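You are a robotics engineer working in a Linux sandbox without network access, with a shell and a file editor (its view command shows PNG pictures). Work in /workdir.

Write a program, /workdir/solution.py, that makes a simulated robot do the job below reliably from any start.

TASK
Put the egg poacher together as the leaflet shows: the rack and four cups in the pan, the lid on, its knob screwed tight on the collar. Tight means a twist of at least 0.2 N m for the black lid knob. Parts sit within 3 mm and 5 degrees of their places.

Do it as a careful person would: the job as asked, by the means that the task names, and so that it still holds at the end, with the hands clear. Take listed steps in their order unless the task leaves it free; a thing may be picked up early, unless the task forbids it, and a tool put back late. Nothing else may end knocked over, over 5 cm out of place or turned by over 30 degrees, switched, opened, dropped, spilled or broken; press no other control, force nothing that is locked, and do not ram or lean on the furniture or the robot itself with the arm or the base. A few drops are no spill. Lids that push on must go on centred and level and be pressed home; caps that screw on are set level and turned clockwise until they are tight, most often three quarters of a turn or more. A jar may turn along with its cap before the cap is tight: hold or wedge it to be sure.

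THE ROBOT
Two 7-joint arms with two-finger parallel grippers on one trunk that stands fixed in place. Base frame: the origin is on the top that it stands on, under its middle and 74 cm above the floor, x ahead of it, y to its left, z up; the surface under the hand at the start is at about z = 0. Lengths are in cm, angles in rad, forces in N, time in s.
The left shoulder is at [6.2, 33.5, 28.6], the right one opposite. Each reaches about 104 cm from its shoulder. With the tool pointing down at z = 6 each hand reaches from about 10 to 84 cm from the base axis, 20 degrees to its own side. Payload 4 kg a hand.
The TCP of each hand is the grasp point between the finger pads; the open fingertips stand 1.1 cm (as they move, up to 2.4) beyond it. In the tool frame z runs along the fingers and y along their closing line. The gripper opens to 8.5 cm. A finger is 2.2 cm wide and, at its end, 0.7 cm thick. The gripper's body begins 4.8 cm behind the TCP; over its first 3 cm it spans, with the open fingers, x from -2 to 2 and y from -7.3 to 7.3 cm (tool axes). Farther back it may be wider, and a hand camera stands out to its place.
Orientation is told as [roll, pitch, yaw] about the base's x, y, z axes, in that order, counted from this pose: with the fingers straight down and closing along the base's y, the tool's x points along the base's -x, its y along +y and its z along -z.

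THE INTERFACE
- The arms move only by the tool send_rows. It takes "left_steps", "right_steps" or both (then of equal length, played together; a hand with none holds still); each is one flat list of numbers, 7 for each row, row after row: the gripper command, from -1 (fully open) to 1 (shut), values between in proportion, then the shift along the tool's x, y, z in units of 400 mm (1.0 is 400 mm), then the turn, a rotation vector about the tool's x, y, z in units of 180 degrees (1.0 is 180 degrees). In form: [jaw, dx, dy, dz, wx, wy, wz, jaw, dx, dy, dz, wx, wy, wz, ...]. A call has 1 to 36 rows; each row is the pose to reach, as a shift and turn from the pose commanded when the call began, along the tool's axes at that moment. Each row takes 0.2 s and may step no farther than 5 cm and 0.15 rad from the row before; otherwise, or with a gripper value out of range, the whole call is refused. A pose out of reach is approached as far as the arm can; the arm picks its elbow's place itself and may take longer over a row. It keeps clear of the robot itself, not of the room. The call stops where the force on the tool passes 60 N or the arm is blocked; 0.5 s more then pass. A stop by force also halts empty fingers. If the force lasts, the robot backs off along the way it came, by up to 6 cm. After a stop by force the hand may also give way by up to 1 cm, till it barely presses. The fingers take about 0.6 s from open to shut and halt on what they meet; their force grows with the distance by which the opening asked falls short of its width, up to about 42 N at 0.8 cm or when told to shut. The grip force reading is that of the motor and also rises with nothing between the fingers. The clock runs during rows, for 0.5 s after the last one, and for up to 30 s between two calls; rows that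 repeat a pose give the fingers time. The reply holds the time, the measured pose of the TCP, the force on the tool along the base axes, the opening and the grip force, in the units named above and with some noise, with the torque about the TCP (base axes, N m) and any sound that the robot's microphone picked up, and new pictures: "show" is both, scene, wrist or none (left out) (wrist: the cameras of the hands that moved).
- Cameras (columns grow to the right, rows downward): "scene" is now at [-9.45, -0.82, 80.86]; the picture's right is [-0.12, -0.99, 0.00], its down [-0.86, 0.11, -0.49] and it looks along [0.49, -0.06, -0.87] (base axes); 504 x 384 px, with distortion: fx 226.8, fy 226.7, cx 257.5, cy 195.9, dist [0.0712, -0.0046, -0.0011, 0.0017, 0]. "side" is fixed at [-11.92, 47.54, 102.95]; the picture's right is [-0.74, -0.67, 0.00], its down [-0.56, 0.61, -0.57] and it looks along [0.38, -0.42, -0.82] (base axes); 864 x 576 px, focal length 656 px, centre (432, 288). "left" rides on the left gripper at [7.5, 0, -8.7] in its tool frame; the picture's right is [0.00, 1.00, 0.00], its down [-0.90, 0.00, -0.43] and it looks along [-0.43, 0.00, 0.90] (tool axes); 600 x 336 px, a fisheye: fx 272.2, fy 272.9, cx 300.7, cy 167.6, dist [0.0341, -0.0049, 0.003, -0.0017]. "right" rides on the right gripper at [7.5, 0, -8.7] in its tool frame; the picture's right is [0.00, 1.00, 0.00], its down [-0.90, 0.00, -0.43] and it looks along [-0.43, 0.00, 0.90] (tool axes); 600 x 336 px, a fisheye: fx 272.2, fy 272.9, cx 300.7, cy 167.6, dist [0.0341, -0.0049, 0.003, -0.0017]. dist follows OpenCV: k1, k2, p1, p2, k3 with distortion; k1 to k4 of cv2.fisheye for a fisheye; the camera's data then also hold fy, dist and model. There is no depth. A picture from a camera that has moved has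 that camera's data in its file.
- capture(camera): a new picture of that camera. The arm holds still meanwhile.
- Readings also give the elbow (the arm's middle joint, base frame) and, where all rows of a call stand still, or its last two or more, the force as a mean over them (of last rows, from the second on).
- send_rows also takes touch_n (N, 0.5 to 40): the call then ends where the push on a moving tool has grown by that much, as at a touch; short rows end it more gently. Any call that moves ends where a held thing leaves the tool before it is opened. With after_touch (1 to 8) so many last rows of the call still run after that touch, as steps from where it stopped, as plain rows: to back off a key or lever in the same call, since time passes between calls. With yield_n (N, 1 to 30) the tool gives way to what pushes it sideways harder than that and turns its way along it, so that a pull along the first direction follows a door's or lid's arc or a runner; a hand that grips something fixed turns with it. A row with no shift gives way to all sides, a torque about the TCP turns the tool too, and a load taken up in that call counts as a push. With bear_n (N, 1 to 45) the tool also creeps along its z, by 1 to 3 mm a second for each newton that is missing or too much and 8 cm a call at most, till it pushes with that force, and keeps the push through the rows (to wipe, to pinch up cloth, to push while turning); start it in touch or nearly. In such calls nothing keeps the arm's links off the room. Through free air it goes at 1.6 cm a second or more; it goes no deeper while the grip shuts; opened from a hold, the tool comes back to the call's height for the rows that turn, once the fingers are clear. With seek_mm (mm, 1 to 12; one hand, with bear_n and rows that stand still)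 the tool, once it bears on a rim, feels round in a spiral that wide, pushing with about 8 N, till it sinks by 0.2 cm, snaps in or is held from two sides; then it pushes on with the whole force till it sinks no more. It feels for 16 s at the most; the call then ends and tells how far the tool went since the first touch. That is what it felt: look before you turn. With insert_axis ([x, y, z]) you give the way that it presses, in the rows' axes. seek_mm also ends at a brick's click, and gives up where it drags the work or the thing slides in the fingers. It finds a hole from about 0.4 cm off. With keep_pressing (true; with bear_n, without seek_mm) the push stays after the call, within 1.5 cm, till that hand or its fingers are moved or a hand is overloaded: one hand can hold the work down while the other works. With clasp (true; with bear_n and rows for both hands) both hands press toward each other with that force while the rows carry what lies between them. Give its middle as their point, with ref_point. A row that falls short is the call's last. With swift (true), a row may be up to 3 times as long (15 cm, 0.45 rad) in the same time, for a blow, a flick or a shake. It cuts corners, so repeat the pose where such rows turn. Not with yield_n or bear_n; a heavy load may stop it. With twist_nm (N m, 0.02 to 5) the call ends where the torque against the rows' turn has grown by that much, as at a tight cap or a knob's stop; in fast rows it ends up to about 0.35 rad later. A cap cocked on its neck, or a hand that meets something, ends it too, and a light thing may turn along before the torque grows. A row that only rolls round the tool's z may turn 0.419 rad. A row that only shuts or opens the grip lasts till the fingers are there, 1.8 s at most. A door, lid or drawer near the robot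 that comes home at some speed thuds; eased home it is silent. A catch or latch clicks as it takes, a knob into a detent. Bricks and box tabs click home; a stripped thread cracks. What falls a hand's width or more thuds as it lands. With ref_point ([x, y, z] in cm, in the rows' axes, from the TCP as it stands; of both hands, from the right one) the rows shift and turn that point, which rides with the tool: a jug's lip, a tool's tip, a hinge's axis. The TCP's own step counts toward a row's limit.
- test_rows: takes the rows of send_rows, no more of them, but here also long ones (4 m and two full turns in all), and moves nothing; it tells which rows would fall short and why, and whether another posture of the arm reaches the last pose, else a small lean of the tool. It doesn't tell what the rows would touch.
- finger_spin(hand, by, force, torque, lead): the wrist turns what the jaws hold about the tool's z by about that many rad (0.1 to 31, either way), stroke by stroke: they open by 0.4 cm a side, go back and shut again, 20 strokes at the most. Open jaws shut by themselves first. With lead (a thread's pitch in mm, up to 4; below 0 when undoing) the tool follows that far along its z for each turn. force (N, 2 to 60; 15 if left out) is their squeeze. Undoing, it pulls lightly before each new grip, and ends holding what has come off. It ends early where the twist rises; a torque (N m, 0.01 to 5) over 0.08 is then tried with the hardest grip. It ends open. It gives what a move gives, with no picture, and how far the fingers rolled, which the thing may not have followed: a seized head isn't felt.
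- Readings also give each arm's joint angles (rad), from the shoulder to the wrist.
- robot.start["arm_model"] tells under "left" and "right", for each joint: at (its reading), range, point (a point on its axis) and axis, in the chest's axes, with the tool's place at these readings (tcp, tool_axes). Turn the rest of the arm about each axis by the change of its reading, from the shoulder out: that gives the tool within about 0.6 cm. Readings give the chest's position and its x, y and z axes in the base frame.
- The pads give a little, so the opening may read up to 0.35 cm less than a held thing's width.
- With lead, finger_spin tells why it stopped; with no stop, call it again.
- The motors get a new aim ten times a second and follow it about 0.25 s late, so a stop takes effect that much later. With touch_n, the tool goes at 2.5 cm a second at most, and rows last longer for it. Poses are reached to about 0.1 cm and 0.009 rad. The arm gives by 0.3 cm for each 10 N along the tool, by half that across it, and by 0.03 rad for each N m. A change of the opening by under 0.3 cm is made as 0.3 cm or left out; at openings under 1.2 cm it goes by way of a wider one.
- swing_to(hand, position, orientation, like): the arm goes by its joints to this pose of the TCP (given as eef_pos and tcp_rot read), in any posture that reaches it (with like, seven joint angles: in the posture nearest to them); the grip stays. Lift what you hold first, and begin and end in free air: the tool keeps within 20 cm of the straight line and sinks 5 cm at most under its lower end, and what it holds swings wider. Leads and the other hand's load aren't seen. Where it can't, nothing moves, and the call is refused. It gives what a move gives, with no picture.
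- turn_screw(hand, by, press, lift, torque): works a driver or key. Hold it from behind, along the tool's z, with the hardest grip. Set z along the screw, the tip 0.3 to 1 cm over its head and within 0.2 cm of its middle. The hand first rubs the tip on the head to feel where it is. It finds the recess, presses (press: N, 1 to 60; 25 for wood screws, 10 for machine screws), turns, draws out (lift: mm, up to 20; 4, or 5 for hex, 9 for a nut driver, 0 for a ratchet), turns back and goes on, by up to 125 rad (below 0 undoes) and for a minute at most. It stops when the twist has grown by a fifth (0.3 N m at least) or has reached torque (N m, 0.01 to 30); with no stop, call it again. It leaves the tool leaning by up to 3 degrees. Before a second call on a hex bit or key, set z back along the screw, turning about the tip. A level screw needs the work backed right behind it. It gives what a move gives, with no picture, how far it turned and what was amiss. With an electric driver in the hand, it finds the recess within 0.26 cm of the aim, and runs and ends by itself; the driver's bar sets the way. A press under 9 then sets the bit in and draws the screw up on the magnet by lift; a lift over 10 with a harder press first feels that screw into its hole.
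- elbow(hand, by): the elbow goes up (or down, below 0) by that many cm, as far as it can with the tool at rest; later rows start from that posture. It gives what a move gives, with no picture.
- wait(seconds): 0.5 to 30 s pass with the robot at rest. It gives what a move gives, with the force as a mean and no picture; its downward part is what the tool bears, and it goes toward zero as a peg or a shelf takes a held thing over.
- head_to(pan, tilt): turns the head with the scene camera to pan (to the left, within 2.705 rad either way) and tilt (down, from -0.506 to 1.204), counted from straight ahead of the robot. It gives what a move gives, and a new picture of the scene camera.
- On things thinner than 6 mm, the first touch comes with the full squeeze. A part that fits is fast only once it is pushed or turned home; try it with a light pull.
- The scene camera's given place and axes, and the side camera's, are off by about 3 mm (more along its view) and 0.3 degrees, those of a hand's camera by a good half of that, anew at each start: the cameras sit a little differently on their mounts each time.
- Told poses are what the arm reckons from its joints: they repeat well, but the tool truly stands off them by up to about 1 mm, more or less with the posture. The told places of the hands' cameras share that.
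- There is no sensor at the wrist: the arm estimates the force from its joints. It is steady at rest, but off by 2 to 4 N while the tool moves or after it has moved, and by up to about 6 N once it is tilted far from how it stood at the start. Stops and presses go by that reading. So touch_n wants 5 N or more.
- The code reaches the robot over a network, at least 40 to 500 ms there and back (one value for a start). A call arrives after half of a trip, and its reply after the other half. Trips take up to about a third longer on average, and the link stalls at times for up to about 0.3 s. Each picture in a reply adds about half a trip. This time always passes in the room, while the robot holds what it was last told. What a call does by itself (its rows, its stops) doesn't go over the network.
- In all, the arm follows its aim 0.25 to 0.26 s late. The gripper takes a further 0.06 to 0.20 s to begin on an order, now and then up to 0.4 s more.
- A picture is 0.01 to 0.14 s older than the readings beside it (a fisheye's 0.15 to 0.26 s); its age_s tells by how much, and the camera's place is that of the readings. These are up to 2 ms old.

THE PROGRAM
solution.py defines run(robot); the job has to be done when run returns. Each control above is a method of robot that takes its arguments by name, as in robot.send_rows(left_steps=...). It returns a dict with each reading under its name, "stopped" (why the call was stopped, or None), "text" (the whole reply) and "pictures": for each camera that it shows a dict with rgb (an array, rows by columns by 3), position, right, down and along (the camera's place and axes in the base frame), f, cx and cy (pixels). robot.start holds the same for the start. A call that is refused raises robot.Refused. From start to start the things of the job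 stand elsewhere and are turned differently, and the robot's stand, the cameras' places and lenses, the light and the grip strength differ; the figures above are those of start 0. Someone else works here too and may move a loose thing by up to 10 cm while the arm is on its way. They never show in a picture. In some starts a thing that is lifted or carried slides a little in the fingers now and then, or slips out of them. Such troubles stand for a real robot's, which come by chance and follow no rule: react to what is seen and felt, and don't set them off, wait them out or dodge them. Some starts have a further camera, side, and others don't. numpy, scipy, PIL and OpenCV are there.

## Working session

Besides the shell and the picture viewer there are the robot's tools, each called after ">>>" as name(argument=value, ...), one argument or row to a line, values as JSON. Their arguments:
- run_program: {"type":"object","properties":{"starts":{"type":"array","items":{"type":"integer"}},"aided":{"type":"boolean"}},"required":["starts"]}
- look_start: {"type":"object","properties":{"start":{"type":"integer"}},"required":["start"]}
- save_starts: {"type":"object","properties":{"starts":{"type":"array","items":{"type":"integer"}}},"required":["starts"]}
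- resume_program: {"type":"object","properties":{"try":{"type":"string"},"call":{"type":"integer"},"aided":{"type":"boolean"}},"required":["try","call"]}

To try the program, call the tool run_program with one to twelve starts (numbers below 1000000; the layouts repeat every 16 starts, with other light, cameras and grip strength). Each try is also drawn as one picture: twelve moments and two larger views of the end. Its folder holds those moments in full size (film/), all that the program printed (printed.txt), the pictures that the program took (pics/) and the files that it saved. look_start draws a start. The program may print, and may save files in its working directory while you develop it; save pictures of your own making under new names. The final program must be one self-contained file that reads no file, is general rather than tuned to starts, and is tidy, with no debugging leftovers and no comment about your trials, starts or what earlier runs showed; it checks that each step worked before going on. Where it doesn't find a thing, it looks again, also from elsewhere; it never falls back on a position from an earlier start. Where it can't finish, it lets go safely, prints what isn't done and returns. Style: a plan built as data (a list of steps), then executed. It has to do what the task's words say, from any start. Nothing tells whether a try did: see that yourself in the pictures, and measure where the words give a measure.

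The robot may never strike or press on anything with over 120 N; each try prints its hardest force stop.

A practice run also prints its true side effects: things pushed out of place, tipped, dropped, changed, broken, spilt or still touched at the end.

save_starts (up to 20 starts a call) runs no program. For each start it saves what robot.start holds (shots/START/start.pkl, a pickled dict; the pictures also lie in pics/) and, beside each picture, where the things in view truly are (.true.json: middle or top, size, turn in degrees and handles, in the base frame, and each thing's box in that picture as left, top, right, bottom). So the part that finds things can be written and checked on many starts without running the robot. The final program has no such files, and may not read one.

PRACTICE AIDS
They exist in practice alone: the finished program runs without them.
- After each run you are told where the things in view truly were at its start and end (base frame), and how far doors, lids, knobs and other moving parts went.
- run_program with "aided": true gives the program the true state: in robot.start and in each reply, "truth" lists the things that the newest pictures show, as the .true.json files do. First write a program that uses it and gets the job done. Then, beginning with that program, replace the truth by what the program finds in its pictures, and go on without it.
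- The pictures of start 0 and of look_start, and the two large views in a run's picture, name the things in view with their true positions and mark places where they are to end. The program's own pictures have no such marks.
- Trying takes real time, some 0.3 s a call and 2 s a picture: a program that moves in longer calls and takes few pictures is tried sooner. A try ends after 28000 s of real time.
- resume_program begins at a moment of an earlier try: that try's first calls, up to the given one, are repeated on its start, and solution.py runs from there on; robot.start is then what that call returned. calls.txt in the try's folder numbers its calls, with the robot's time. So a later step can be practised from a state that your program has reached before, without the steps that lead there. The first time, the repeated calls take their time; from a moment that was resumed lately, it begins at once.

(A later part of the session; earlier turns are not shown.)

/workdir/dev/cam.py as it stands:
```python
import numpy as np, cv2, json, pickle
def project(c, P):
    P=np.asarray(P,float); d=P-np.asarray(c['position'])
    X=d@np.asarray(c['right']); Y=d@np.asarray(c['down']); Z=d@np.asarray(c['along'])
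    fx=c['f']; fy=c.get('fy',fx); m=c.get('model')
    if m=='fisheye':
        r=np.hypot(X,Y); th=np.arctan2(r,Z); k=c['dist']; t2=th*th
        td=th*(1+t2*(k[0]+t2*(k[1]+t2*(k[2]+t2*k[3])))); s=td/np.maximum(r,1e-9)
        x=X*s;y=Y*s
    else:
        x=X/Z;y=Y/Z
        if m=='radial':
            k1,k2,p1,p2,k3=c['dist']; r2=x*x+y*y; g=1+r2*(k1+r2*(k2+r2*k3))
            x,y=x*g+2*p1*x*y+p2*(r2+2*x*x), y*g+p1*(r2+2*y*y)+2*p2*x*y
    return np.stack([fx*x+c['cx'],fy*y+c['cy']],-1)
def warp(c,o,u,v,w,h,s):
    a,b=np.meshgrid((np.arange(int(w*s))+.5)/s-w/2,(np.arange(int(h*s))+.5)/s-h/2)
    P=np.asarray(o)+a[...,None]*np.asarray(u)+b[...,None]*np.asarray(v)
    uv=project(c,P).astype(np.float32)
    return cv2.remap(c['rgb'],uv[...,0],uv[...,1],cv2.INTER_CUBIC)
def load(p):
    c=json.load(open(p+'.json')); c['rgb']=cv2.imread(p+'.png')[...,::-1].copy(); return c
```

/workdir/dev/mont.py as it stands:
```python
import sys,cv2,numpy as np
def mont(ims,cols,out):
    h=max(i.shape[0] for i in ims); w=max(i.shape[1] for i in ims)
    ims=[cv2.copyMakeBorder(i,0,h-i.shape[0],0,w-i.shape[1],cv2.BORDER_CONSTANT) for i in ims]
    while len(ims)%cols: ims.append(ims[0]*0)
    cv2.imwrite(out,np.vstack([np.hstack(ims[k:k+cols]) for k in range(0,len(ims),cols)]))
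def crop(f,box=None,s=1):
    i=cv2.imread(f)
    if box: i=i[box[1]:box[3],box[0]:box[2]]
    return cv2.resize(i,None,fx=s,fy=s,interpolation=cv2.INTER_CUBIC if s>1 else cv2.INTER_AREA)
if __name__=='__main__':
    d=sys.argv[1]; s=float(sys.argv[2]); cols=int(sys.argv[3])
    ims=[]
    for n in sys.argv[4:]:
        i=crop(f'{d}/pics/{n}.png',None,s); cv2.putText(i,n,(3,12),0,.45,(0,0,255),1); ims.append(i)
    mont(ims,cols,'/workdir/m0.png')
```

```bash
cd /workdir; cat solution.py; ls runs; ls shots/0 shots/0/pics; cat shots/0/pics/000_scene.true.json | head -c 3000
```

```text
import numpy as np, json, pickle
from scipy.spatial.transform import Rotation as Rot
R0=np.diag([-1.,1,-1])
def rot(rpy): return Rot.from_euler('xyz',rpy).as_matrix()@R0
def rpy(R): return Rot.from_matrix(R@R0).as_euler('xyz')
class Bot:
    def __init__(s,robot):
        s.r=robot; s.last=robot.start; s.jaw={'left':-1,'right':-1}; s.truth={}; s.note(robot.start)
    def note(s,r):
        for k,v in r.items():
            if k not in('pictures',): s.last={**s.last,k:v}
        return r
    def pose(s,h): return np.array(s.last[h+'_eef_pos']),rot(s.last[h+'_tcp_rot'])
    def rows(s,h,p,R,step=4.5,ang=0.14,jaw=None):
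        p0,Ra=s.pose(h); d=Ra.T@(np.array(p)-p0); w=Rot.from_matrix(Ra.T@R).as_rotvec()
        n=max(1,int(np.ceil(max(np.linalg.norm(d)/step,np.linalg.norm(w)/ang))))
        j=s.jaw[h] if jaw is None else jaw
        return [[j,*(d*k/n/40),*(w*k/n/np.pi)] for k in range(1,n+1)]
    def send(s,h,rows,**kw):
        return s.note(s.r.send_rows(**{h+'_steps':[float(x) for r in rows for x in r]},**kw))
    def move(s,h,p,R,step=4.5,**kw):
        while True:
            rows=s.rows(h,p,R,step)
            r=s.send(h,rows[:36],**kw)
            if len(rows)<=36 or r['stopped']: break
        q,Q=s.pose(h)
        print(h,'move',np.round(p,2),'err',np.round(q-p,2),round(Rot.from_matrix(Q.T@R).magnitude(),3),r['stopped'],s.last[h+'_joint angles'],s.last[h+'_wrist_force'])
        return r
    def grip(s,h,j,n=1):
        s.jaw[h]=j
        r=s.send(h,[[j,0,0,0,0,0,0]]*n)
        print(h,'grip',j,s.last[h+'_gripper_width'],s.last[h+'_grasp_force']); return r
    def snap(s,h): return s.note(s.r.capture(camera=h))['pictures'][h]
    def view(s,h,target,dist,tilt,yaw,aim=0.0):
        R=rot([0,-tilt,yaw])
        cam=np.array([7.5,0,-8.7]); a=np.arctan2(.43,.9)-aim; ax=np.array([-np.sin(a),0,np.cos(a)])
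        p=np.array(target)-R@(cam+dist*ax)
        s.move(h,p,R); return s.snap(h)
def unit(v):
    return v / np.linalg.norm(v, axis=-1, keepdims=True)
def wrap(a):
    return (a + np.pi) % (2 * np.pi) - np.pi
class Arm:
    def __init__(self, model, chest, axes):
        frame = np.array(axes).T
        self.at = np.array(model["at"]); self.range = np.array(model["range"])
        self.points = np.array(model["point"]) @ frame.T + chest
        self.axes = unit(np.array(model["axis"]) @ frame.T)
        self.tcp = frame @ model["tcp"] + chest
        self.tool = frame @ Rot.from_matrix(np.array(model["tool_axes"]).T).as_matrix()
        self.shoulder = np.array([*self.points[0, :2], self.points[1, 2]])
        self.upper = np.linalg.norm(self.points[3] - self.points[1])
        self.fore = np.linalg.norm(self.points[5] - self.points[3])
        self.hand = np.linalg.norm(self.tcp - self.points[5])
    def forward(self, q):
        q = np.atleast_2d(q)
        R = np.broadcast_to(np.eye(3), (len(q), 3, 3)); t = np.zeros((len(q), 3))
        points, axes = [], []
        for i in range(7):
            point = R @ self.points[i] + t
            points.append(point); axes.append(R @ self.axes[i])
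            R = R @ Rot.from_rotvec(np.outer(q[:, i] - self.at[i], self.axes[i])).as_matrix()
            t = point - R @ self.points[i]
        return R @ self.tcp + t, R @ self.tool, np.stack(points, 1), np.stack(axes, 1)
    def swivel(self,q):
        p,R,pts,ax=self.forward(q)
        line=unit(pts[:,5]-self.shoulder); side=unit(np.cross([0,0,1.],line)); up=np.cross(line,side)
        e=pts[:,3]-self.shoulder
        return np.arctan2((e*side).sum(1),(e*up).sum(1))
    def inverse(self, p, R, swivel):
        reach = p - self.hand * R[:, :, 2] - self.shoulder
        span = np.linalg.norm(reach, axis=1); line = reach / span[:, None]
        side = unit(np.cross([0, 0, 1.], line)); up = np.cross(line, side)
        normal = side * np.cos(swivel)[:, None] - up * np.sin(swivel)[:, None]
        bend = np.arccos(np.clip((span**2 - self.upper**2 - self.fore**2) / (2 * self.upper * self.fore), -1, .99))
        rise = np.arctan2(self.fore * np.sin(bend), self.upper + self.fore * np.cos(bend))
        elbow = line * np.cos(rise)[:, None] + np.cross(line, normal) * np.sin(rise)[:, None]
        q = np.zeros((len(p), 7))
        q[:, 0] = np.arctan2(elbow[:, 1], elbow[:, 0]) * np.sign(self.axes[0, 2])
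        q[:, 1] = np.arccos(elbow[:, 2]); q[:, 3] = bend
        def turn(i, a, b, axes):
            return np.arctan2((np.cross(a, b) * axes[:, i]).sum(1), (a * b).sum(1) - (a * axes[:, i]).sum(1) * (b * axes[:, i]).sum(1))
        _, _, pts, axes = self.forward(q)
        q[:, 2] = turn(2, axes[:, 3] * np.sign((axes[:, 3] * np.cross(pts[:,3]-pts[:,1], pts[:,5]-pts[:,3])).sum(1))[:, None], np.cross(elbow, line), axes)
        q[:, 5] = 1.0
        _, Q, pts, axes = self.forward(q)
        q[:, 4] = turn(4, Q[:, :, 2], R[:, :, 2], axes)
        q[:, 5] = np.arccos(np.clip((unit(pts[:, 5] - pts[:, 4]) * R[:, :, 2]).sum(1), -1, 1))
        _, Q, _, axes = self.forward(q)
        q[:, 6] = turn(6, Q[:, :, 0], R[:, :, 0], axes)
        for _ in range(5):
            at, Q, pts, axes = self.forward(q)
            miss = np.hstack([(p - at) / 30, Rot.from_matrix(R @ Q.transpose(0, 2, 1)).as_rotvec()])
            J = np.concatenate([np.cross(axes, at[:, None] - pts) / 30, axes], 2).transpose(0, 2, 1)
            q += (J.transpose(0, 2, 1) @ np.linalg.solve(J @ J.transpose(0, 2, 1) + 1e-4 * np.eye(6), miss[..., None]))[..., 0]
        return wrap(q), np.linalg.norm(miss, axis=1) < 0.003
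class X(Bot):
    def __init__(s,robot):
        super().__init__(robot); st=robot.start
        s.A={h:Arm(st['arm_model'][h],np.array(st['chest position']),st['chest axes']) for h in('left','right')}
    def swing(s,h,p,r,sw=0.):
        p=[float(x) for x in p]; r=[float(x) for x in r]
        q,ok=s.A[h].inverse(np.array([p],float),rot(r)[None],np.array([sw]))
        s.note(s.r.swing_to(hand=h,position=p,orientation=r,like=q[0].tolist())); s.st(h,'swing')
    def st(s,h,tag):
        l=s.last; print(tag,'t',l['time_s'],l[h+'_eef_pos'],l[h+'_tcp_rot'],'F',l[h+'_wrist_force'],'M',l[h+'_moment'],'w',l[h+'_gripper_width'],l[h+'_grasp_force'],l['stopped'] or '', l.get('sound',''))
    def mv(s,h,p,yaw,step=2,**kw):
        r=s.send(h,s.rows(h,p,rot([0,0,yaw]),step),**kw); s.st(h,'mv'); return r
    def w(s,h,w):
        s.jaw[h]=1-2*w/8.5; s.send(h,[[s.jaw[h],0,0,0,0,0,0]]); s.st(h,'jaw%.1f'%w)
    def tr(s,h,*names):
        r=s.r.capture(camera=h)
        for t in r['truth']:
            if any(n in t['name'] for n in names): print('   T',t['name'],t['centre'],t['yaw'],t['tilt'],t['foot_top_z'],{a:b for a,b in t.items() if a not in ('name','centre','size','yaw','tilt','box','foot_top_z')})
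def run(robot):
    b=X(robot); L,R='left','right'
    def see():
        r=robot.capture(camera=R); T={t['name'].split()[-1]:t for t in r['truth']}
        print('   ',T['pan']['centre'],T['pan']['yaw'],T['lid']['yaw'],T['lid']['tilt'],T['knob']['centre'],'rel',(T['lid']['yaw']-T['knob']['yaw'])%360)
    def st(tag):
        l=b.last; print(tag,'t',l['time_s'],'z',l['right_eef_pos'][2],'yaw',l['right_tcp_rot'][2],'Fz',l['right_wrist_force'][2],l['left_wrist_force'],'Mz',l['right_moment'][2],l['right_joint angles'][2::4],(l['stopped'] or '')[:60],l.get('sound',''))
    def roll(a,step,jaw,dz=0,**kw):
        n=int(np.ceil(abs(a)/step)); return b.send(R,[[jaw,0,0,dz/40,0,0,a*k/n/np.pi] for k in range(1,n+1)],**kw)
    op=1-2*4.6/8.5
    b.w(L,1.5)
    ori=[0,-np.pi/4,-np.pi/2]; Q=rot(ori); tip=np.array([35.6,7.9,0])
    b.swing(L,tip+[0,0,16]-2.4*Q[:,2],ori)
    b.send(L,b.rows(L,tip+[0,0,11]-2.4*Q[:,2],Q,2))
    b.send(L,b.rows(L,tip+[0,0,6]-2.4*Q[:,2],Q,.25),touch_n=6); b.st(L,'touch')
    b.send(L,b.rows(L,b.pose(L)[0]-[0,0,.4],Q,.1)); b.st(L,'press'); see()
    a=1.8
    for k in range(8):
        r=roll(a,.41,1); st('turn')
        b.send(R,[[op,0,0,0,0,0,0]]); 
        a=3.6; roll(-a,.41,op)
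        b.send(R,[[1,0,0,0,0,0,0]])
    see()
    r=b.note(robot.finger_spin(hand=R,by=9,force=15,torque=0.35,lead=0.8)); st('spin'); print(r['text'][-200:]); see()
    b.send(R,[[1,0,0,0,0,0,0]]); st('grip')
    for k in range(10):
        roll(0.05,.025,1); st('step')
        if k%3==0: see()
    b.send(R,[[op,0,0,0,0,0,0]]); st('open'); see()
002_start8
003_start4
004_start8
005_start24
005_start40
005_start8
006_start24
007_start24
008_start24
009_start24
010_start24
shots/0:
pics
start.pkl

shots/0/pics:
000_left.json
000_left.png
000_left.true.json
000_right.json
000_right.png
000_right.true.json
000_scene.json
000_scene.png
000_scene.true.json
000_side.json
000_side.png
000_side.true.json
{"time_s": 0.0, "things": [{"name": "poacher pan", "centre": [38.8, -15.4, 2.8], "size": [27.9, 20.9, 5.6], "yaw": 89.0, "tilt": 0, "foot_top_z": [0.0, 5.6], "box": [245, 160, 314, 208]}, {"name": "poacher rack", "centre": [46.3, 29.9, 1.4], "size": [19.8, 19.8, 2.8], "yaw": 144.0, "tilt": 0, "foot_top_z": [0.0, 2.8], "box": [144, 165, 193, 205]}, {"name": "poaching cup", "centre": [39.5, 6.2, 2.3], "size": [7.0, 7.0, 4.6], "yaw": 22.0, "tilt": 0, "foot_top_z": [0.0, 4.6], "box": [217, 180, 235, 197]}, {"name": "poaching cup", "centre": [11.2, 9.3, 2.3], "size": [7.0, 7.0, 4.6], "yaw": 80.0, "tilt": 0, "foot_top_z": [0.0, 4.6], "box": [210, 250, 231, 272]}, {"name": "poaching cup", "centre": [18.5, 24.5, 2.3], "size": [7.0, 7.0, 4.6], "yaw": 46.0, "tilt": 0, "foot_top_z": [0.0, 4.6], "box": [166, 235, 187, 255]}, {"name": "poaching cup", "centre": [11.2, -17.4, 2.3], "size": [7.0, 7.0, 4.6], "yaw": 110.0, "tilt": 0, "foot_top_z": [0.0, 4.6], "box": [288, 241, 308, 261]}, {"name": "glass poacher lid", "centre": [52.2, -46.9, 3.3], "size": [20.8, 20.8, 6.5], "yaw": -74.0, "tilt": 0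, "foot_top_z": [0.0, 6.5], "box": [320, 135, 369, 175]}, {"name": "steel lid collar", "centre": [16.5, -30.0, 0.5], "size": [4.2, 4.0, 0.9], "yaw": -70.0, "tilt": 0, "foot_top_z": [0.0, 0.9], "box": [321, 229, 334, 241]}, {"name": "black lid knob", "centre": [29.8, -38.3, 1.4], "size": [3.6, 3.6, 2.8], "yaw": 166.0, "tilt": 0, "foot_top_z": [0.0, 2.8], "box": [335, 194, 345, 204]}, {"name": "egg poacher leaflet", "centre": [65.6, -10.1, 13.3], "size": [42.0, 19.3, 26.5], "yaw": -88.0, "tilt": 0, "foot_top_z": [0.0, 26.5], "box": [200, 76, 311, 163]}]}
```

View /workdir/start0/pics/000_side.png

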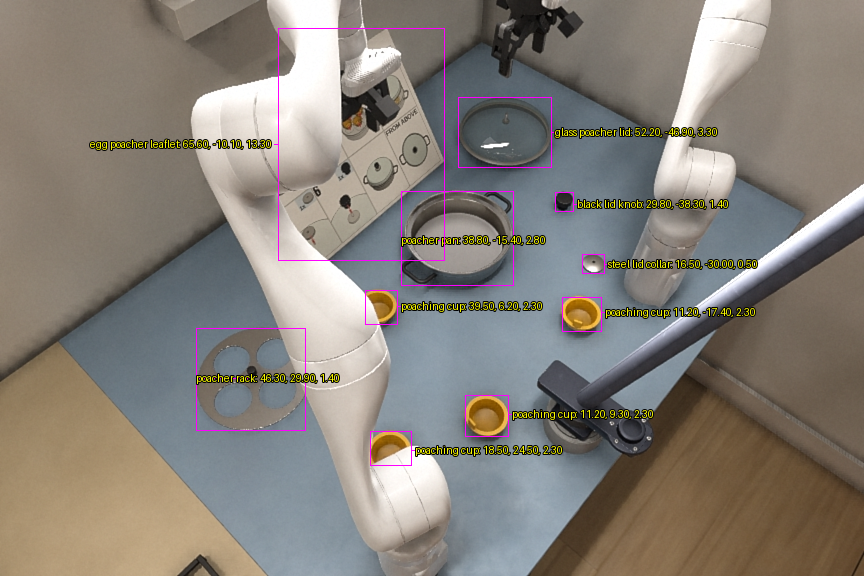

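```bash
cd /workdir; python3 - <<'E'
import json,glob,pickle,numpy as np
for s in range(16):
    T={}
    for f in glob.glob(f'shots/{s}/pics/*.true.json'):
        for t in json.load(open(f))['things']:
            T[(t['name'],tuple(t['centre']))]=t
    out=[]
    for (n,c),t in sorted(T.items()):
        k=n.split()[-1]
        if k in('pan','rack','cup','lid','collar','knob','leaflet'): out.append(f"{k[:3]}({c[0]:.0f},{c[1]:.0f}"+(f",{t['yaw']:.0f})" if k in('pan','leaflet') else ')'))
    st=pickle.load(open(f'shots/{s}/start.pkl','rb'))
    print(s,'side' if 'side' in st['pictures'] else '-',' '.join(out))
import sys; sys.path.insert(0,'dev')
from mont import *
ims=[]
for s in range(16):
    i=cv2.imread(f'shots/{s}/pics/000_scene.png'); i=cv2.resize(i,None,fx=.75,fy=.75,interpolation=cv2.INTER_AREA); cv2.putText(i,str(s),(3,14),0,.5,(0,0,255),1); ims.append(i)
mont(ims,4,'m0.png')
E
```

```text
0 side kno(30,-38) lea(66,-10,-88) lid(52,-47) pan(39,-15,89) rac(46,30) cup(11,-17) cup(11,9) cup(18,24) cup(40,6) col(16,-30)
1 side kno(14,-28) lea(67,-21,-90) lid(44,-51) pan(35,-21,-90) rac(43,7) cup(8,-12) cup(15,23) cup(19,-10) cup(24,10) col(28,-39)
2 side kno(16,-28) lea(67,-11,-90) lid(45,-43) pan(40,-10,-178) rac(44,14) cup(8,16) cup(16,-2) cup(27,-31) cup(27,31) col(17,-39)
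3 side kno(19,-52) lea(67,-16,-90) lid(43,-43) pan(38,-17,-178) rac(44,11) cup(14,-19) cup(15,16) cup(16,28) cup(24,2) col(32,-60)
4 side kno(29,-25) lea(67,9,-90) lid(48,-31) pan(35,9,-90) rac(43,37) cup(16,22) cup(16,57) cup(17,-2) cup(22,38) col(16,-14)
5 side kno(35,-34) lea(67,6,-91) lid(38,-19) pan(39,10,-89) rac(45,46) cup(8,15) cup(16,-2) cup(18,36) cup(26,61) col(22,-19)
6 side kno(11,1) lea(67,4,-90) lid(36,-37) pan(35,4,-90) rac(43,32) cup(10,-19) cup(16,9) cup(20,38) cup(23,24) col(25,-16)
7 side kno(23,-19) lea(62,-1,-90) lid(38,-31) pan(30,-1,-90) rac(39,30) cup(12,-6) cup(13,-20) cup(20,36) cup(21,20) col(19,-38)
8 side kno(45,-46) lea(66,-1,-90) lid(44,-28) pan(36,-0,-91) rac(49,32) cup(13,7) cup(14,-10) cup(23,22) cup(27,38) col(22,-29)
9 side kno(20,-45) lea(65,-13,-86) lid(39,-42) pan(38,-8,-84) rac(46,32) cup(10,7) cup(14,21) cup(17,-22) cup(18,-3) col(23,-36)
10 side kno(16,-27) lea(67,-12,-90) lid(44,-37) pan(35,-11,-90) rac(43,17) cup(19,4) cup(22,30) cup(22,18) cup(27,-33) col(14,-20)
11 side kno(24,-62) lea(62,-16,-90) lid(38,-46) pan(30,-16,-90) rac(39,14) cup(3,13) cup(6,-14) cup(18,-39) cup(18,9) col(16,-49)
12 side kno(12,-22) lea(67,9,-90) lid(43,-21) pan(35,9,-90) rac(43,37) cup(9,22) cup(14,1) cup(17,38) cup(28,43) col(16,-13)
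13 side kno(18,-36) lea(67,-1,-90) lid(43,-26) pan(38,-1,-175) rac(43,27) cup(17,8) cup(23,-26) cup(24,31) cup(39,50) col(25,-35)
14 side kno(33,-64) lea(66,-19,-87) lid(39,-48) pan(39,-22,178) rac(39,4) cup(12,-16) cup(14,5) cup(15,20) cup(18,-40) col(17,-64)
15 side kno(29,-41) lea(67,-11,-90) lid(45,-41) pan(36,-10,-2) rac(56,23) cup(11,22) cup(14,-22) cup(17,8) cup(35,8) col(29,-48)
```

View /workdir/m0.png

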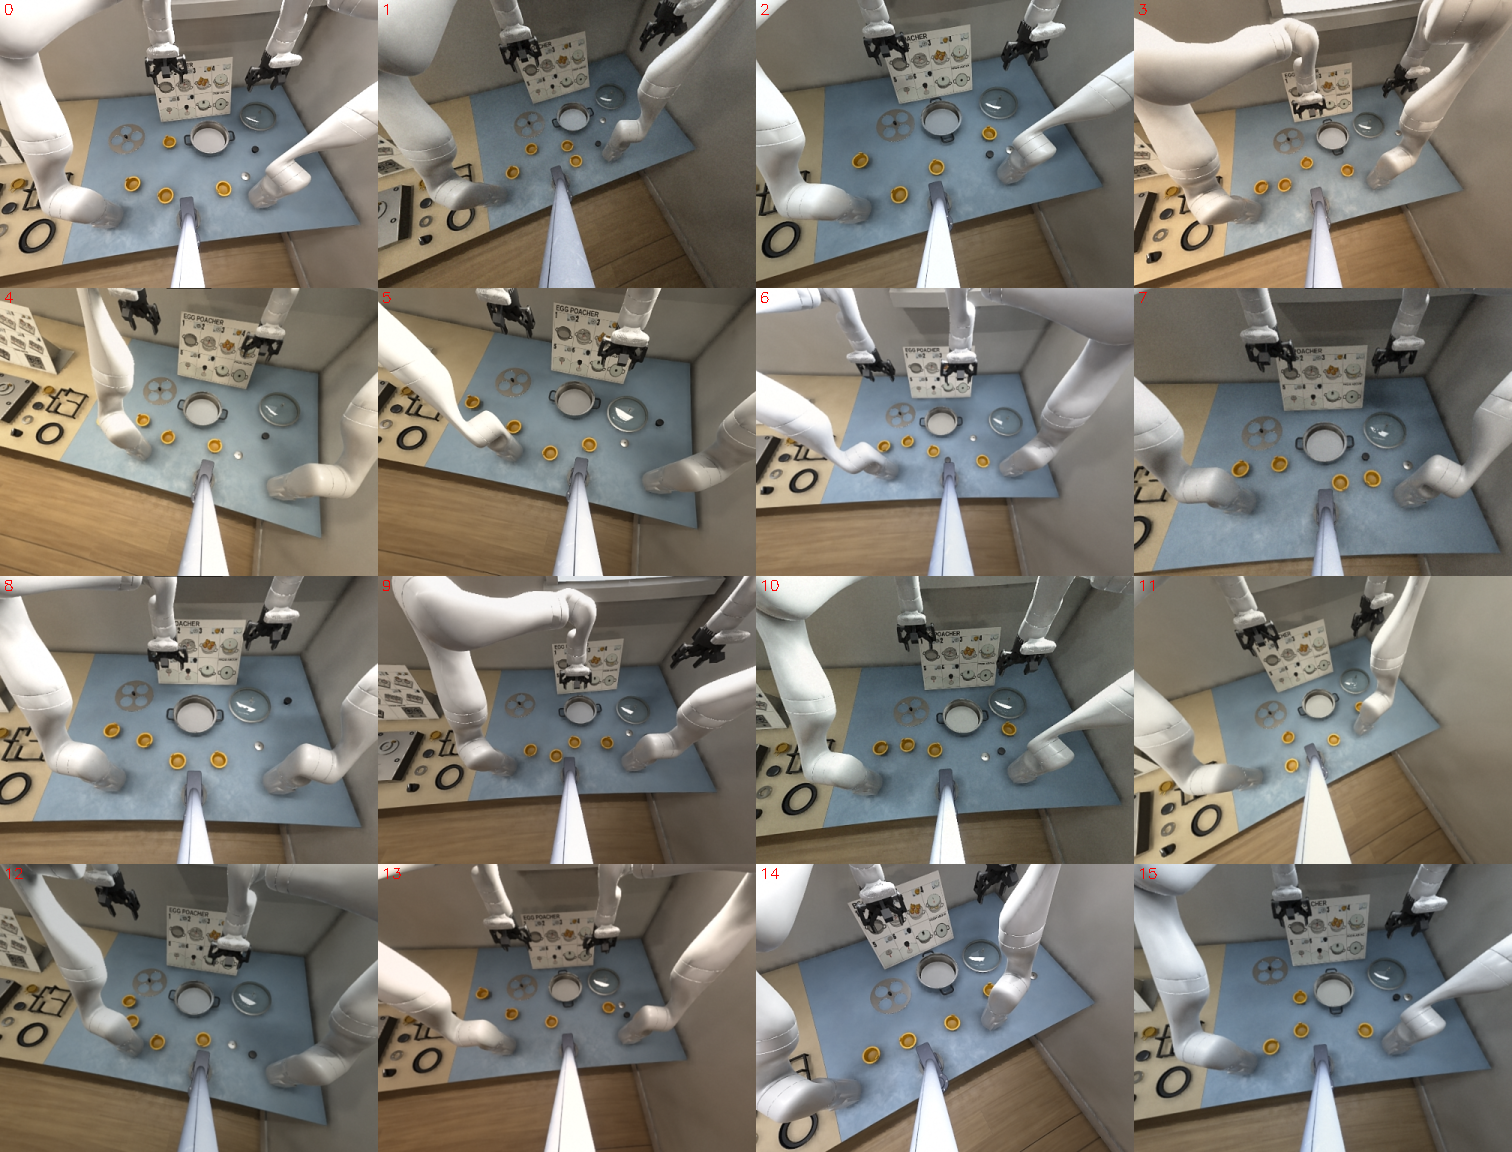

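```bash
cd /workdir; python3 - <<'E'
import sys; sys.path.insert(0,'dev')
from mont import *
ims=[]
for s in (0,3,6,9,14,15):
    i=cv2.imread(f'shots/{s}/pics/000_side.png'); i=cv2.resize(i,None,fx=.6,fy=.6,interpolation=cv2.INTER_AREA); cv2.putText(i,str(s),(3,14),0,.5,(0,0,255),1); ims.append(i)
mont(ims,3,'m0.png')
ims=[]
for s in (0,1,6,7):
    i=cv2.imread(f'shots/{s}/pics/000_right.png'); ims.append(i)
mont(ims,2,'m1.png')
E
```

```text
(no output)
```

View /workdir/m0.png

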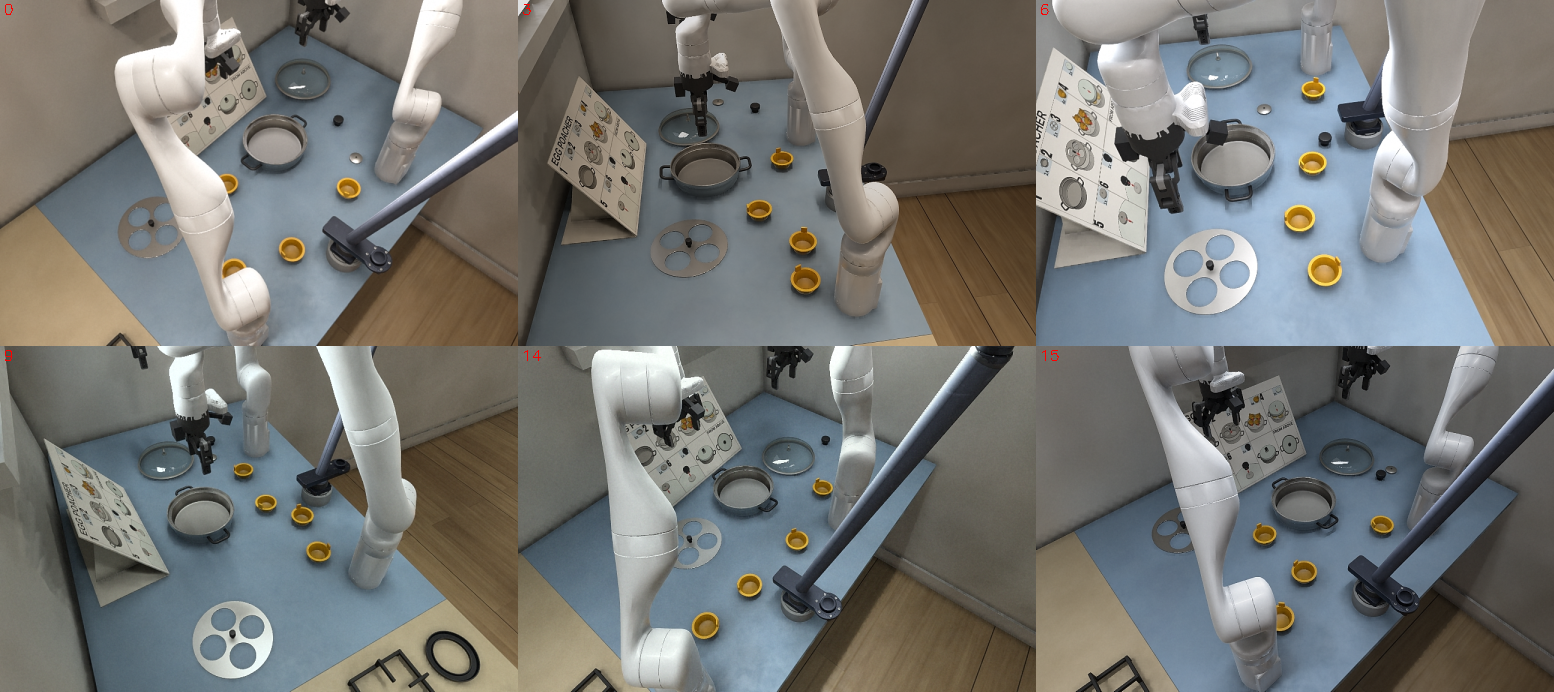

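View /workdir/m1.png

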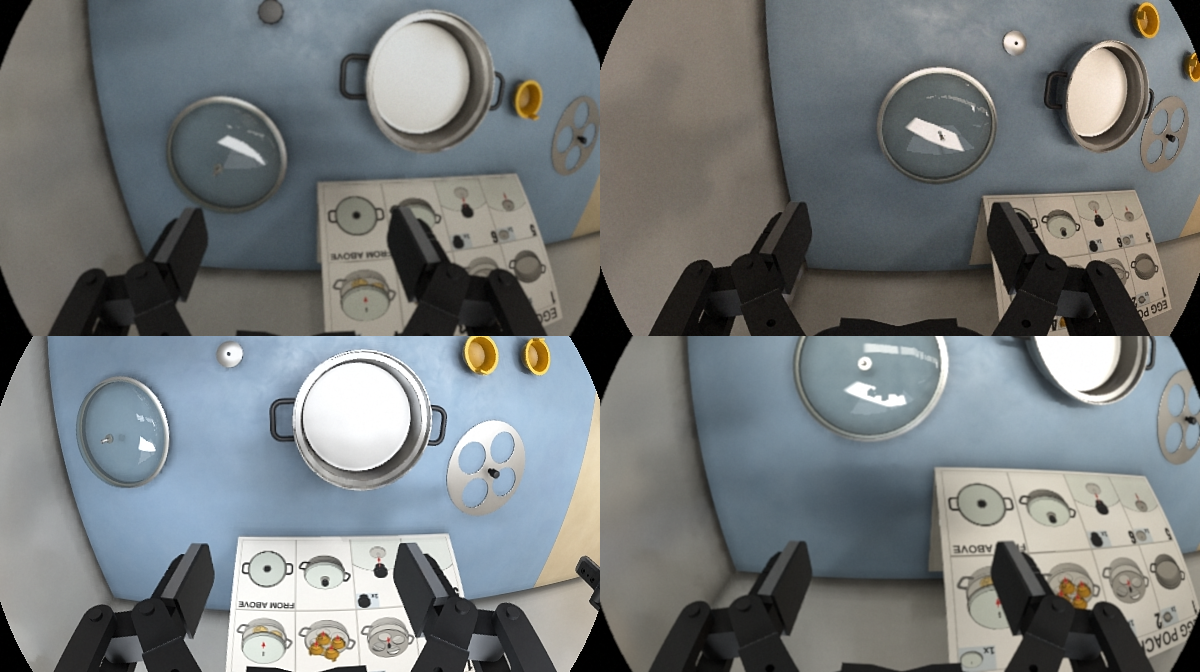

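```bash
cd /workdir; python3 - <<'E'
import sys; sys.path.insert(0,'dev')
from mont import *
from cam import *
c=load('shots/0/pics/000_side')
def ray(c,u,v):
    return np.array(c['right'])*(u-c['cx'])/c['f']+np.array(c['down'])*(v-c['cy'])/c['f']+np.array(c['along'])
a=crop('shots/0/pics/000_side.png',(130,0,290,70),3)
ims=[a]
# hand side views in the tool's x-z plane and y-z plane
for s,h in ((3,'left'),(9,'left')):
    st=pickle.load(open(f'shots/{s}/start.pkl','rb')); p=np.array(st[h+'_eef_pos'])
    c=load(f'shots/{s}/pics/000_side')
    w=warp(c,p+[0,0,14],[-1,0,0],[0,0,-1],30,40,12)[...,::-1].copy()
    for k in range(-15,16,5): cv2.line(w,(int((k+15)*12),0),(int((k+15)*12),8),(0,0,255)); cv2.putText(w,str(k),(int((k+15)*12),20),0,.4,(0,0,255))
    for k in range(-5,35,5): y=int((34-k)*12); cv2.line(w,(0,y),(8,y),(0,0,255)); cv2.putText(w,str(k),(10,y),0,.4,(0,0,255))
    ims.append(w)
mont(ims,3,'m0.png')
ims=[]
for s in (1,6):
    i=crop(f'shots/{s}/pics/000_right.png',(130,190,470,336),3); i=(255*(i/255.)**.6).astype('uint8'); ims.append(i)
i=crop('runs/005_start24/pics/031_left.png',(130,190,470,336),3) if 0 else None
mont(ims,1,'m1.png')
E
ls runs/005_start24/pics | grep png | tr '\n' ' '
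```

```text
000_left.png 000_right.png 000_scene.png 000_side.png 005_left.png 009_left.png 014_left.png 018_left.png 023_left.png 031_left.png 033_left.png 037_left.png 041_right.png 048_right.png 052_right.png 055_right.png 060_left.png 065_left.png 070_left.png 
```

View /workdir/m0.png

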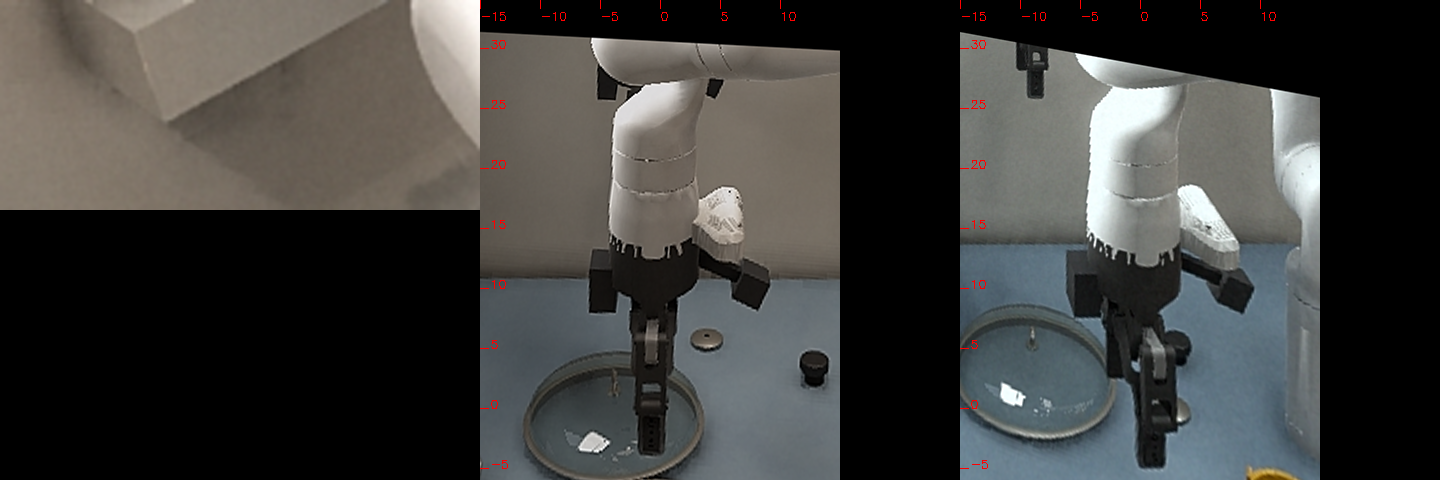

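View /workdir/m1.png

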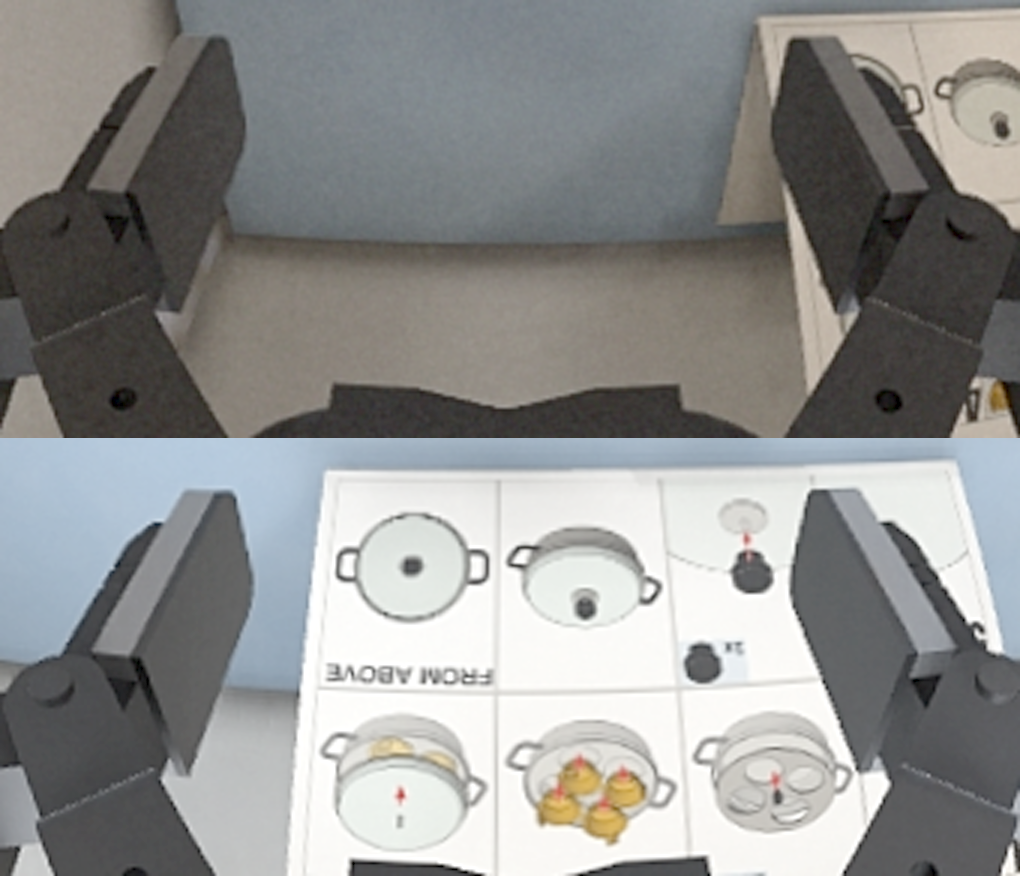

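```bash
cd /workdir; python3 - <<'E'
import sys; sys.path.insert(0,'dev')
from cam import *
c=load('shots/0/pics/000_side')
def ray(c,u,v):
    return np.array(c['right'])*(u-c['cx'])/c['f']+np.array(c['down'])*(v-c['cy'])/c['f']+np.array(c['along'])
o=np.array(c['position']); r=ray(c,186,40.7); p=o+r*(79-o[0])/r[0]; print(p)
r=ray(c,175,10); print(o+r*(p[1]-o[1])/r[1], o+r*(p[2]-o[2])/r[2])
E
python3 dev/mont.py runs/005_start24 0.8 3 009_left 014_left 018_left 031_left 033_left 037_left 041_right 048_right 055_right 060_left 065_left 070_left
```

```text
[79.          6.15408395 39.26368251]
[79.07340974  6.15408395 44.57023641] [87.344451    2.39222229 39.26368251]
```

View /workdir/m0.png

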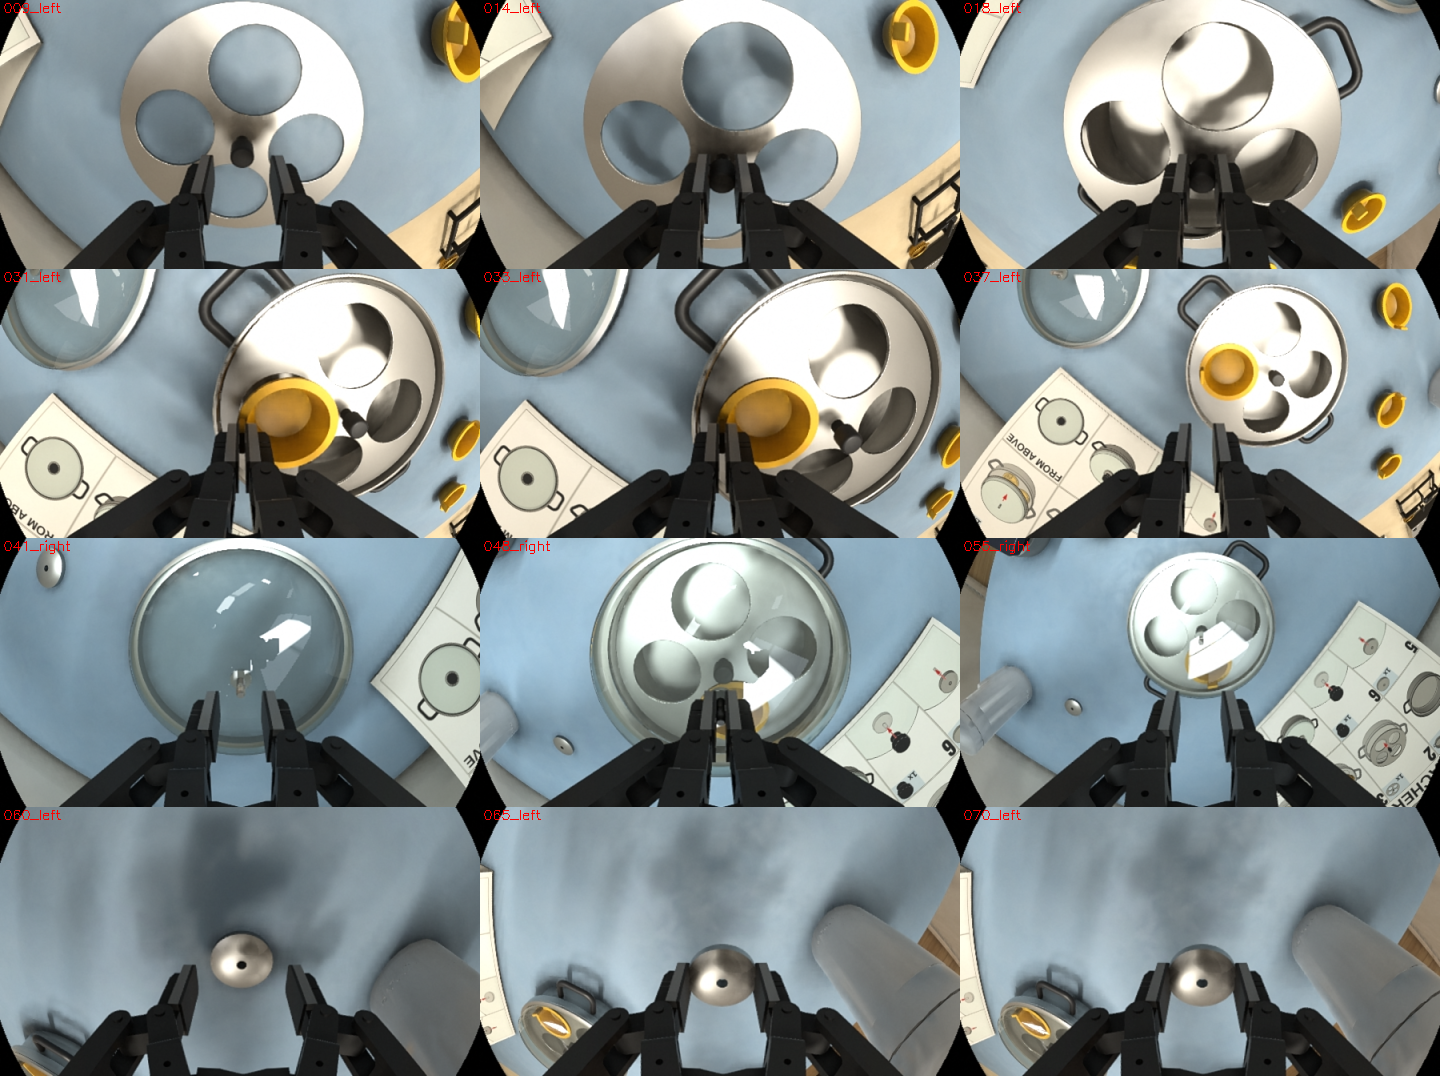

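```bash
cd /workdir
python3 - <<'E'
import pickle,numpy as np
st=pickle.load(open('/workdir/shots/0/start.pkl','rb'))
for h in('left','right'):
    m=st['arm_model'][h]
    for k,v in m.items(): print(h,k,np.round(v,2).tolist())
print([k for k in st])
for s in range(16):
    st=pickle.load(open(f'/workdir/shots/{s}/start.pkl','rb'))
    print(s,st['left_joint angles'],st['right_joint angles'],st['left_eef_pos'],st['right_eef_pos'])
E
```

```text
left at [0.35, 0.54, -0.59, 1.05, 0.29, 1.63, 2.28]
left range [[-3.05, 3.05], [-2.2, 2.2], [-3.05, 3.05], [0.03, 2.53], [-3.05, 3.05], [-2.04, 2.04], [-3.05, 3.05]]
left point [[6.0, 33.0, -12.83], [6.19, 33.5, 0.0], [16.47, 30.38, 18.1], [26.06, 26.26, 36.38], [39.11, 10.05, 37.76], [45.96, 2.0, 38.37], [45.95, 2.0, 21.63]]
left axis [[0.0, 0.0, -1.0], [0.35, 0.94, 0.0], [0.48, -0.18, 0.86], [0.74, 0.61, -0.29], [0.65, -0.76, 0.06], [0.76, 0.65, 0.0], [0.0, 0.0, -1.0]]Traceback (most recent call last):
  File "<stdin>", line 5, in <module>
    return _wrapfunc(a, 'round', decimals=decimals, out=out)
    return _wrapit(obj, method, *args, **kwds)
    result = getattr(arr, method)(*args, **kwds)
numpy._core._exceptions._UFuncOutputCastingError: Cannot cast ufunc 'multiply' output from dtype('float64') to dtype('bool') with casting rule 'same_kind'
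```

```bash
cd /workdir; python3 - <<'E'
import pickle,numpy as np
st=pickle.load(open('/workdir/shots/0/start.pkl','rb'))
for h in('right',):
    m=st['arm_model'][h]
    for k,v in m.items(): print(h,k,v)
print([k for k in st])
for s in range(16):
    st=pickle.load(open(f'/workdir/shots/{s}/start.pkl','rb'))
    print(s,np.round(st['left_joint angles'],1).tolist(),np.round(st['right_joint angles'],1).tolist(),np.round(st['left_eef_pos']).tolist(),np.round(st['right_eef_pos']).tolist())
E
```

```text
right at [2.04291, -0.68155, 1.35193, 1.69821, 0.66357, 1.60675, 2.41885]
right range [[-3.05433, 3.05433], [-2.19911, 2.19911], [-3.05433, 3.05433], [0.03491, 2.53073], [-3.05433, 3.05433], [-2.04204, 2.04204], [-3.05433, 3.05433]]
right point [[6.0, -33.0, -12.83], [6.48, -32.76, 0.0], [13.07, -44.27, 16.34], [18.76, -55.71, 33.07], [34.04, -41.57, 34.23], [41.98, -34.56, 34.63], [41.98, -34.55, 17.88]]
right axis [[0.0, 0.0, 1.0], [-0.8906, -0.4547, 0.0], [-0.2865, 0.5611, -0.7766], [-0.538, 0.5764, 0.615], [-0.7499, -0.6605, -0.037], [-0.6609, 0.7504, -0.0006], [-0.0011, -0.0002, 1.0]]
right slides [False, False, False, False, False, False, False]
right tcp [42.0, -34.54, 3.68]
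right tool_axes [[-1.0, 0.0007, -0.0011], [0.0007, 1.0, 0.0002], [0.0011, 0.0002, -1.0]]
['stopped', 'text', 'time_s', 'left_eef_pos', 'left_tcp_rot', 'left_wrist_force', 'left_moment', 'left_gripper_width', 'left_grasp_force', 'left_joint angles', 'left_elbow', 'right_eef_pos', 'right_tcp_rot', 'right_wrist_force', 'right_moment', 'right_gripper_width', 'right_grasp_force', 'right_joint angles', 'right_elbow', 'chest position', 'chest axes', 'head pan, tilt', 'pictures', 'arm_model']
0 [0.4, 0.5, -0.6, 1.1, 0.3, 1.6, 2.3] [2.0, -0.7, 1.4, 1.7, 0.7, 1.6, 2.4] [46.0, 2.0, 36.0] [42.0, -35.0, 32.0]
1 [0.8, 0.6, 0.1, 0.9, -0.0, 1.7, 2.4] [-0.4, 0.2, 0.4, 1.5, -0.1, 1.5, -2.4] [46.0, -3.0, 36.0] [37.0, -58.0, 36.0]
2 [0.3, 0.6, -0.4, 1.1, 0.2, 1.5, 2.5] [1.8, -0.8, 1.2, 1.8, 0.7, 1.7, 2.4] [54.0, 6.0, 29.0] [38.0, -39.0, 32.0]
3 [0.9, 0.5, 0.1, 1.4, -0.0, 1.3, 2.3] [0.3, 0.2, 0.9, 1.8, -0.2, 1.2, -2.5] [37.0, -5.0, 28.0] [40.0, -48.0, 28.0]
4 [0.6, 0.4, 1.1, 1.5, -0.4, 1.5, -2.6] [0.2, 0.6, -0.6, 1.2, 0.3, 1.4, 2.4] [49.0, 39.0, 32.0] [54.0, -9.0, 25.0]
5 [-0.9, 0.6, -1.6, 1.6, 0.6, 1.6, 2.5] [0.6, 0.3, -0.2, 1.5, 0.0, 1.4, 2.4] [43.0, 33.0, 34.0] [37.0, -5.0, 33.0]
6 [-0.6, 0.3, -0.9, 1.6, 0.3, 1.3, 2.8] [0.6, 0.3, -0.2, 1.4, 0.0, 1.5, 2.4] [44.0, 31.0, 29.0] [37.0, -5.0, 35.0]
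7 [0.0, 0.3, -0.6, 1.4, 0.2, 1.5, 2.5] [-0.6, 0.7, -1.4, 1.5, 0.6, 1.5, 2.4] [43.0, 15.0, 36.0] [48.0, -26.0, 29.0]
8 [0.2, 0.4, -0.5, 1.5, 0.2, 1.2, 2.4] [-0.4, 0.4, -0.9, 1.4, 0.3, 1.4, 2.6] [45.0, 10.0, 25.0] [49.0, -24.0, 32.0]
9 [0.8, 0.5, -0.1, 1.4, 0.0, 1.3, 2.3] [0.0, 0.1, 0.6, 1.6, -0.1, 1.5, -2.6] [37.0, -4.0, 27.0] [38.0, -50.0, 36.0]
10 [0.2, 0.6, -0.5, 1.0, 0.3, 1.6, 2.5] [2.0, -0.6, 1.2, 1.8, 0.5, 1.5, 2.3] [54.0, 8.0, 32.0] [36.0, -28.0, 33.0]
11 [0.4, 0.6, -0.6, 1.0, 0.3, 1.7, 2.2] [0.2, 0.3, 0.8, 1.6, -0.2, 1.3, -2.5] [46.0, -0.0, 36.0] [43.0, -48.0, 31.0]
12 [0.2, 0.3, 0.6, 1.3, -0.2, 1.5, -2.8] [0.7, 0.3, -0.1, 1.5, 0.0, 1.3, 2.4] [50.0, 41.0, 35.0] [38.0, -3.0, 30.0]
13 [-0.0, 0.2, -0.5, 1.6, 0.1, 1.4, 2.7] [-0.2, 0.4, -0.8, 1.7, 0.3, 1.2, 2.5] [42.0, 19.0, 32.0] [42.0, -18.0, 27.0]
14 [0.9, 0.6, 0.3, 0.9, -0.2, 1.6, 2.5] [0.4, 0.3, 1.0, 1.6, -0.2, 1.4, -2.5] [45.0, -8.0, 32.0] [41.0, -47.0, 32.0]
15 [0.4, 0.7, -0.3, 1.0, 0.2, 1.5, 2.5] [2.0, -0.7, 1.3, 1.8, 0.7, 1.6, 2.4] [54.0, 5.0, 30.0] [41.0, -36.0, 31.0]
```

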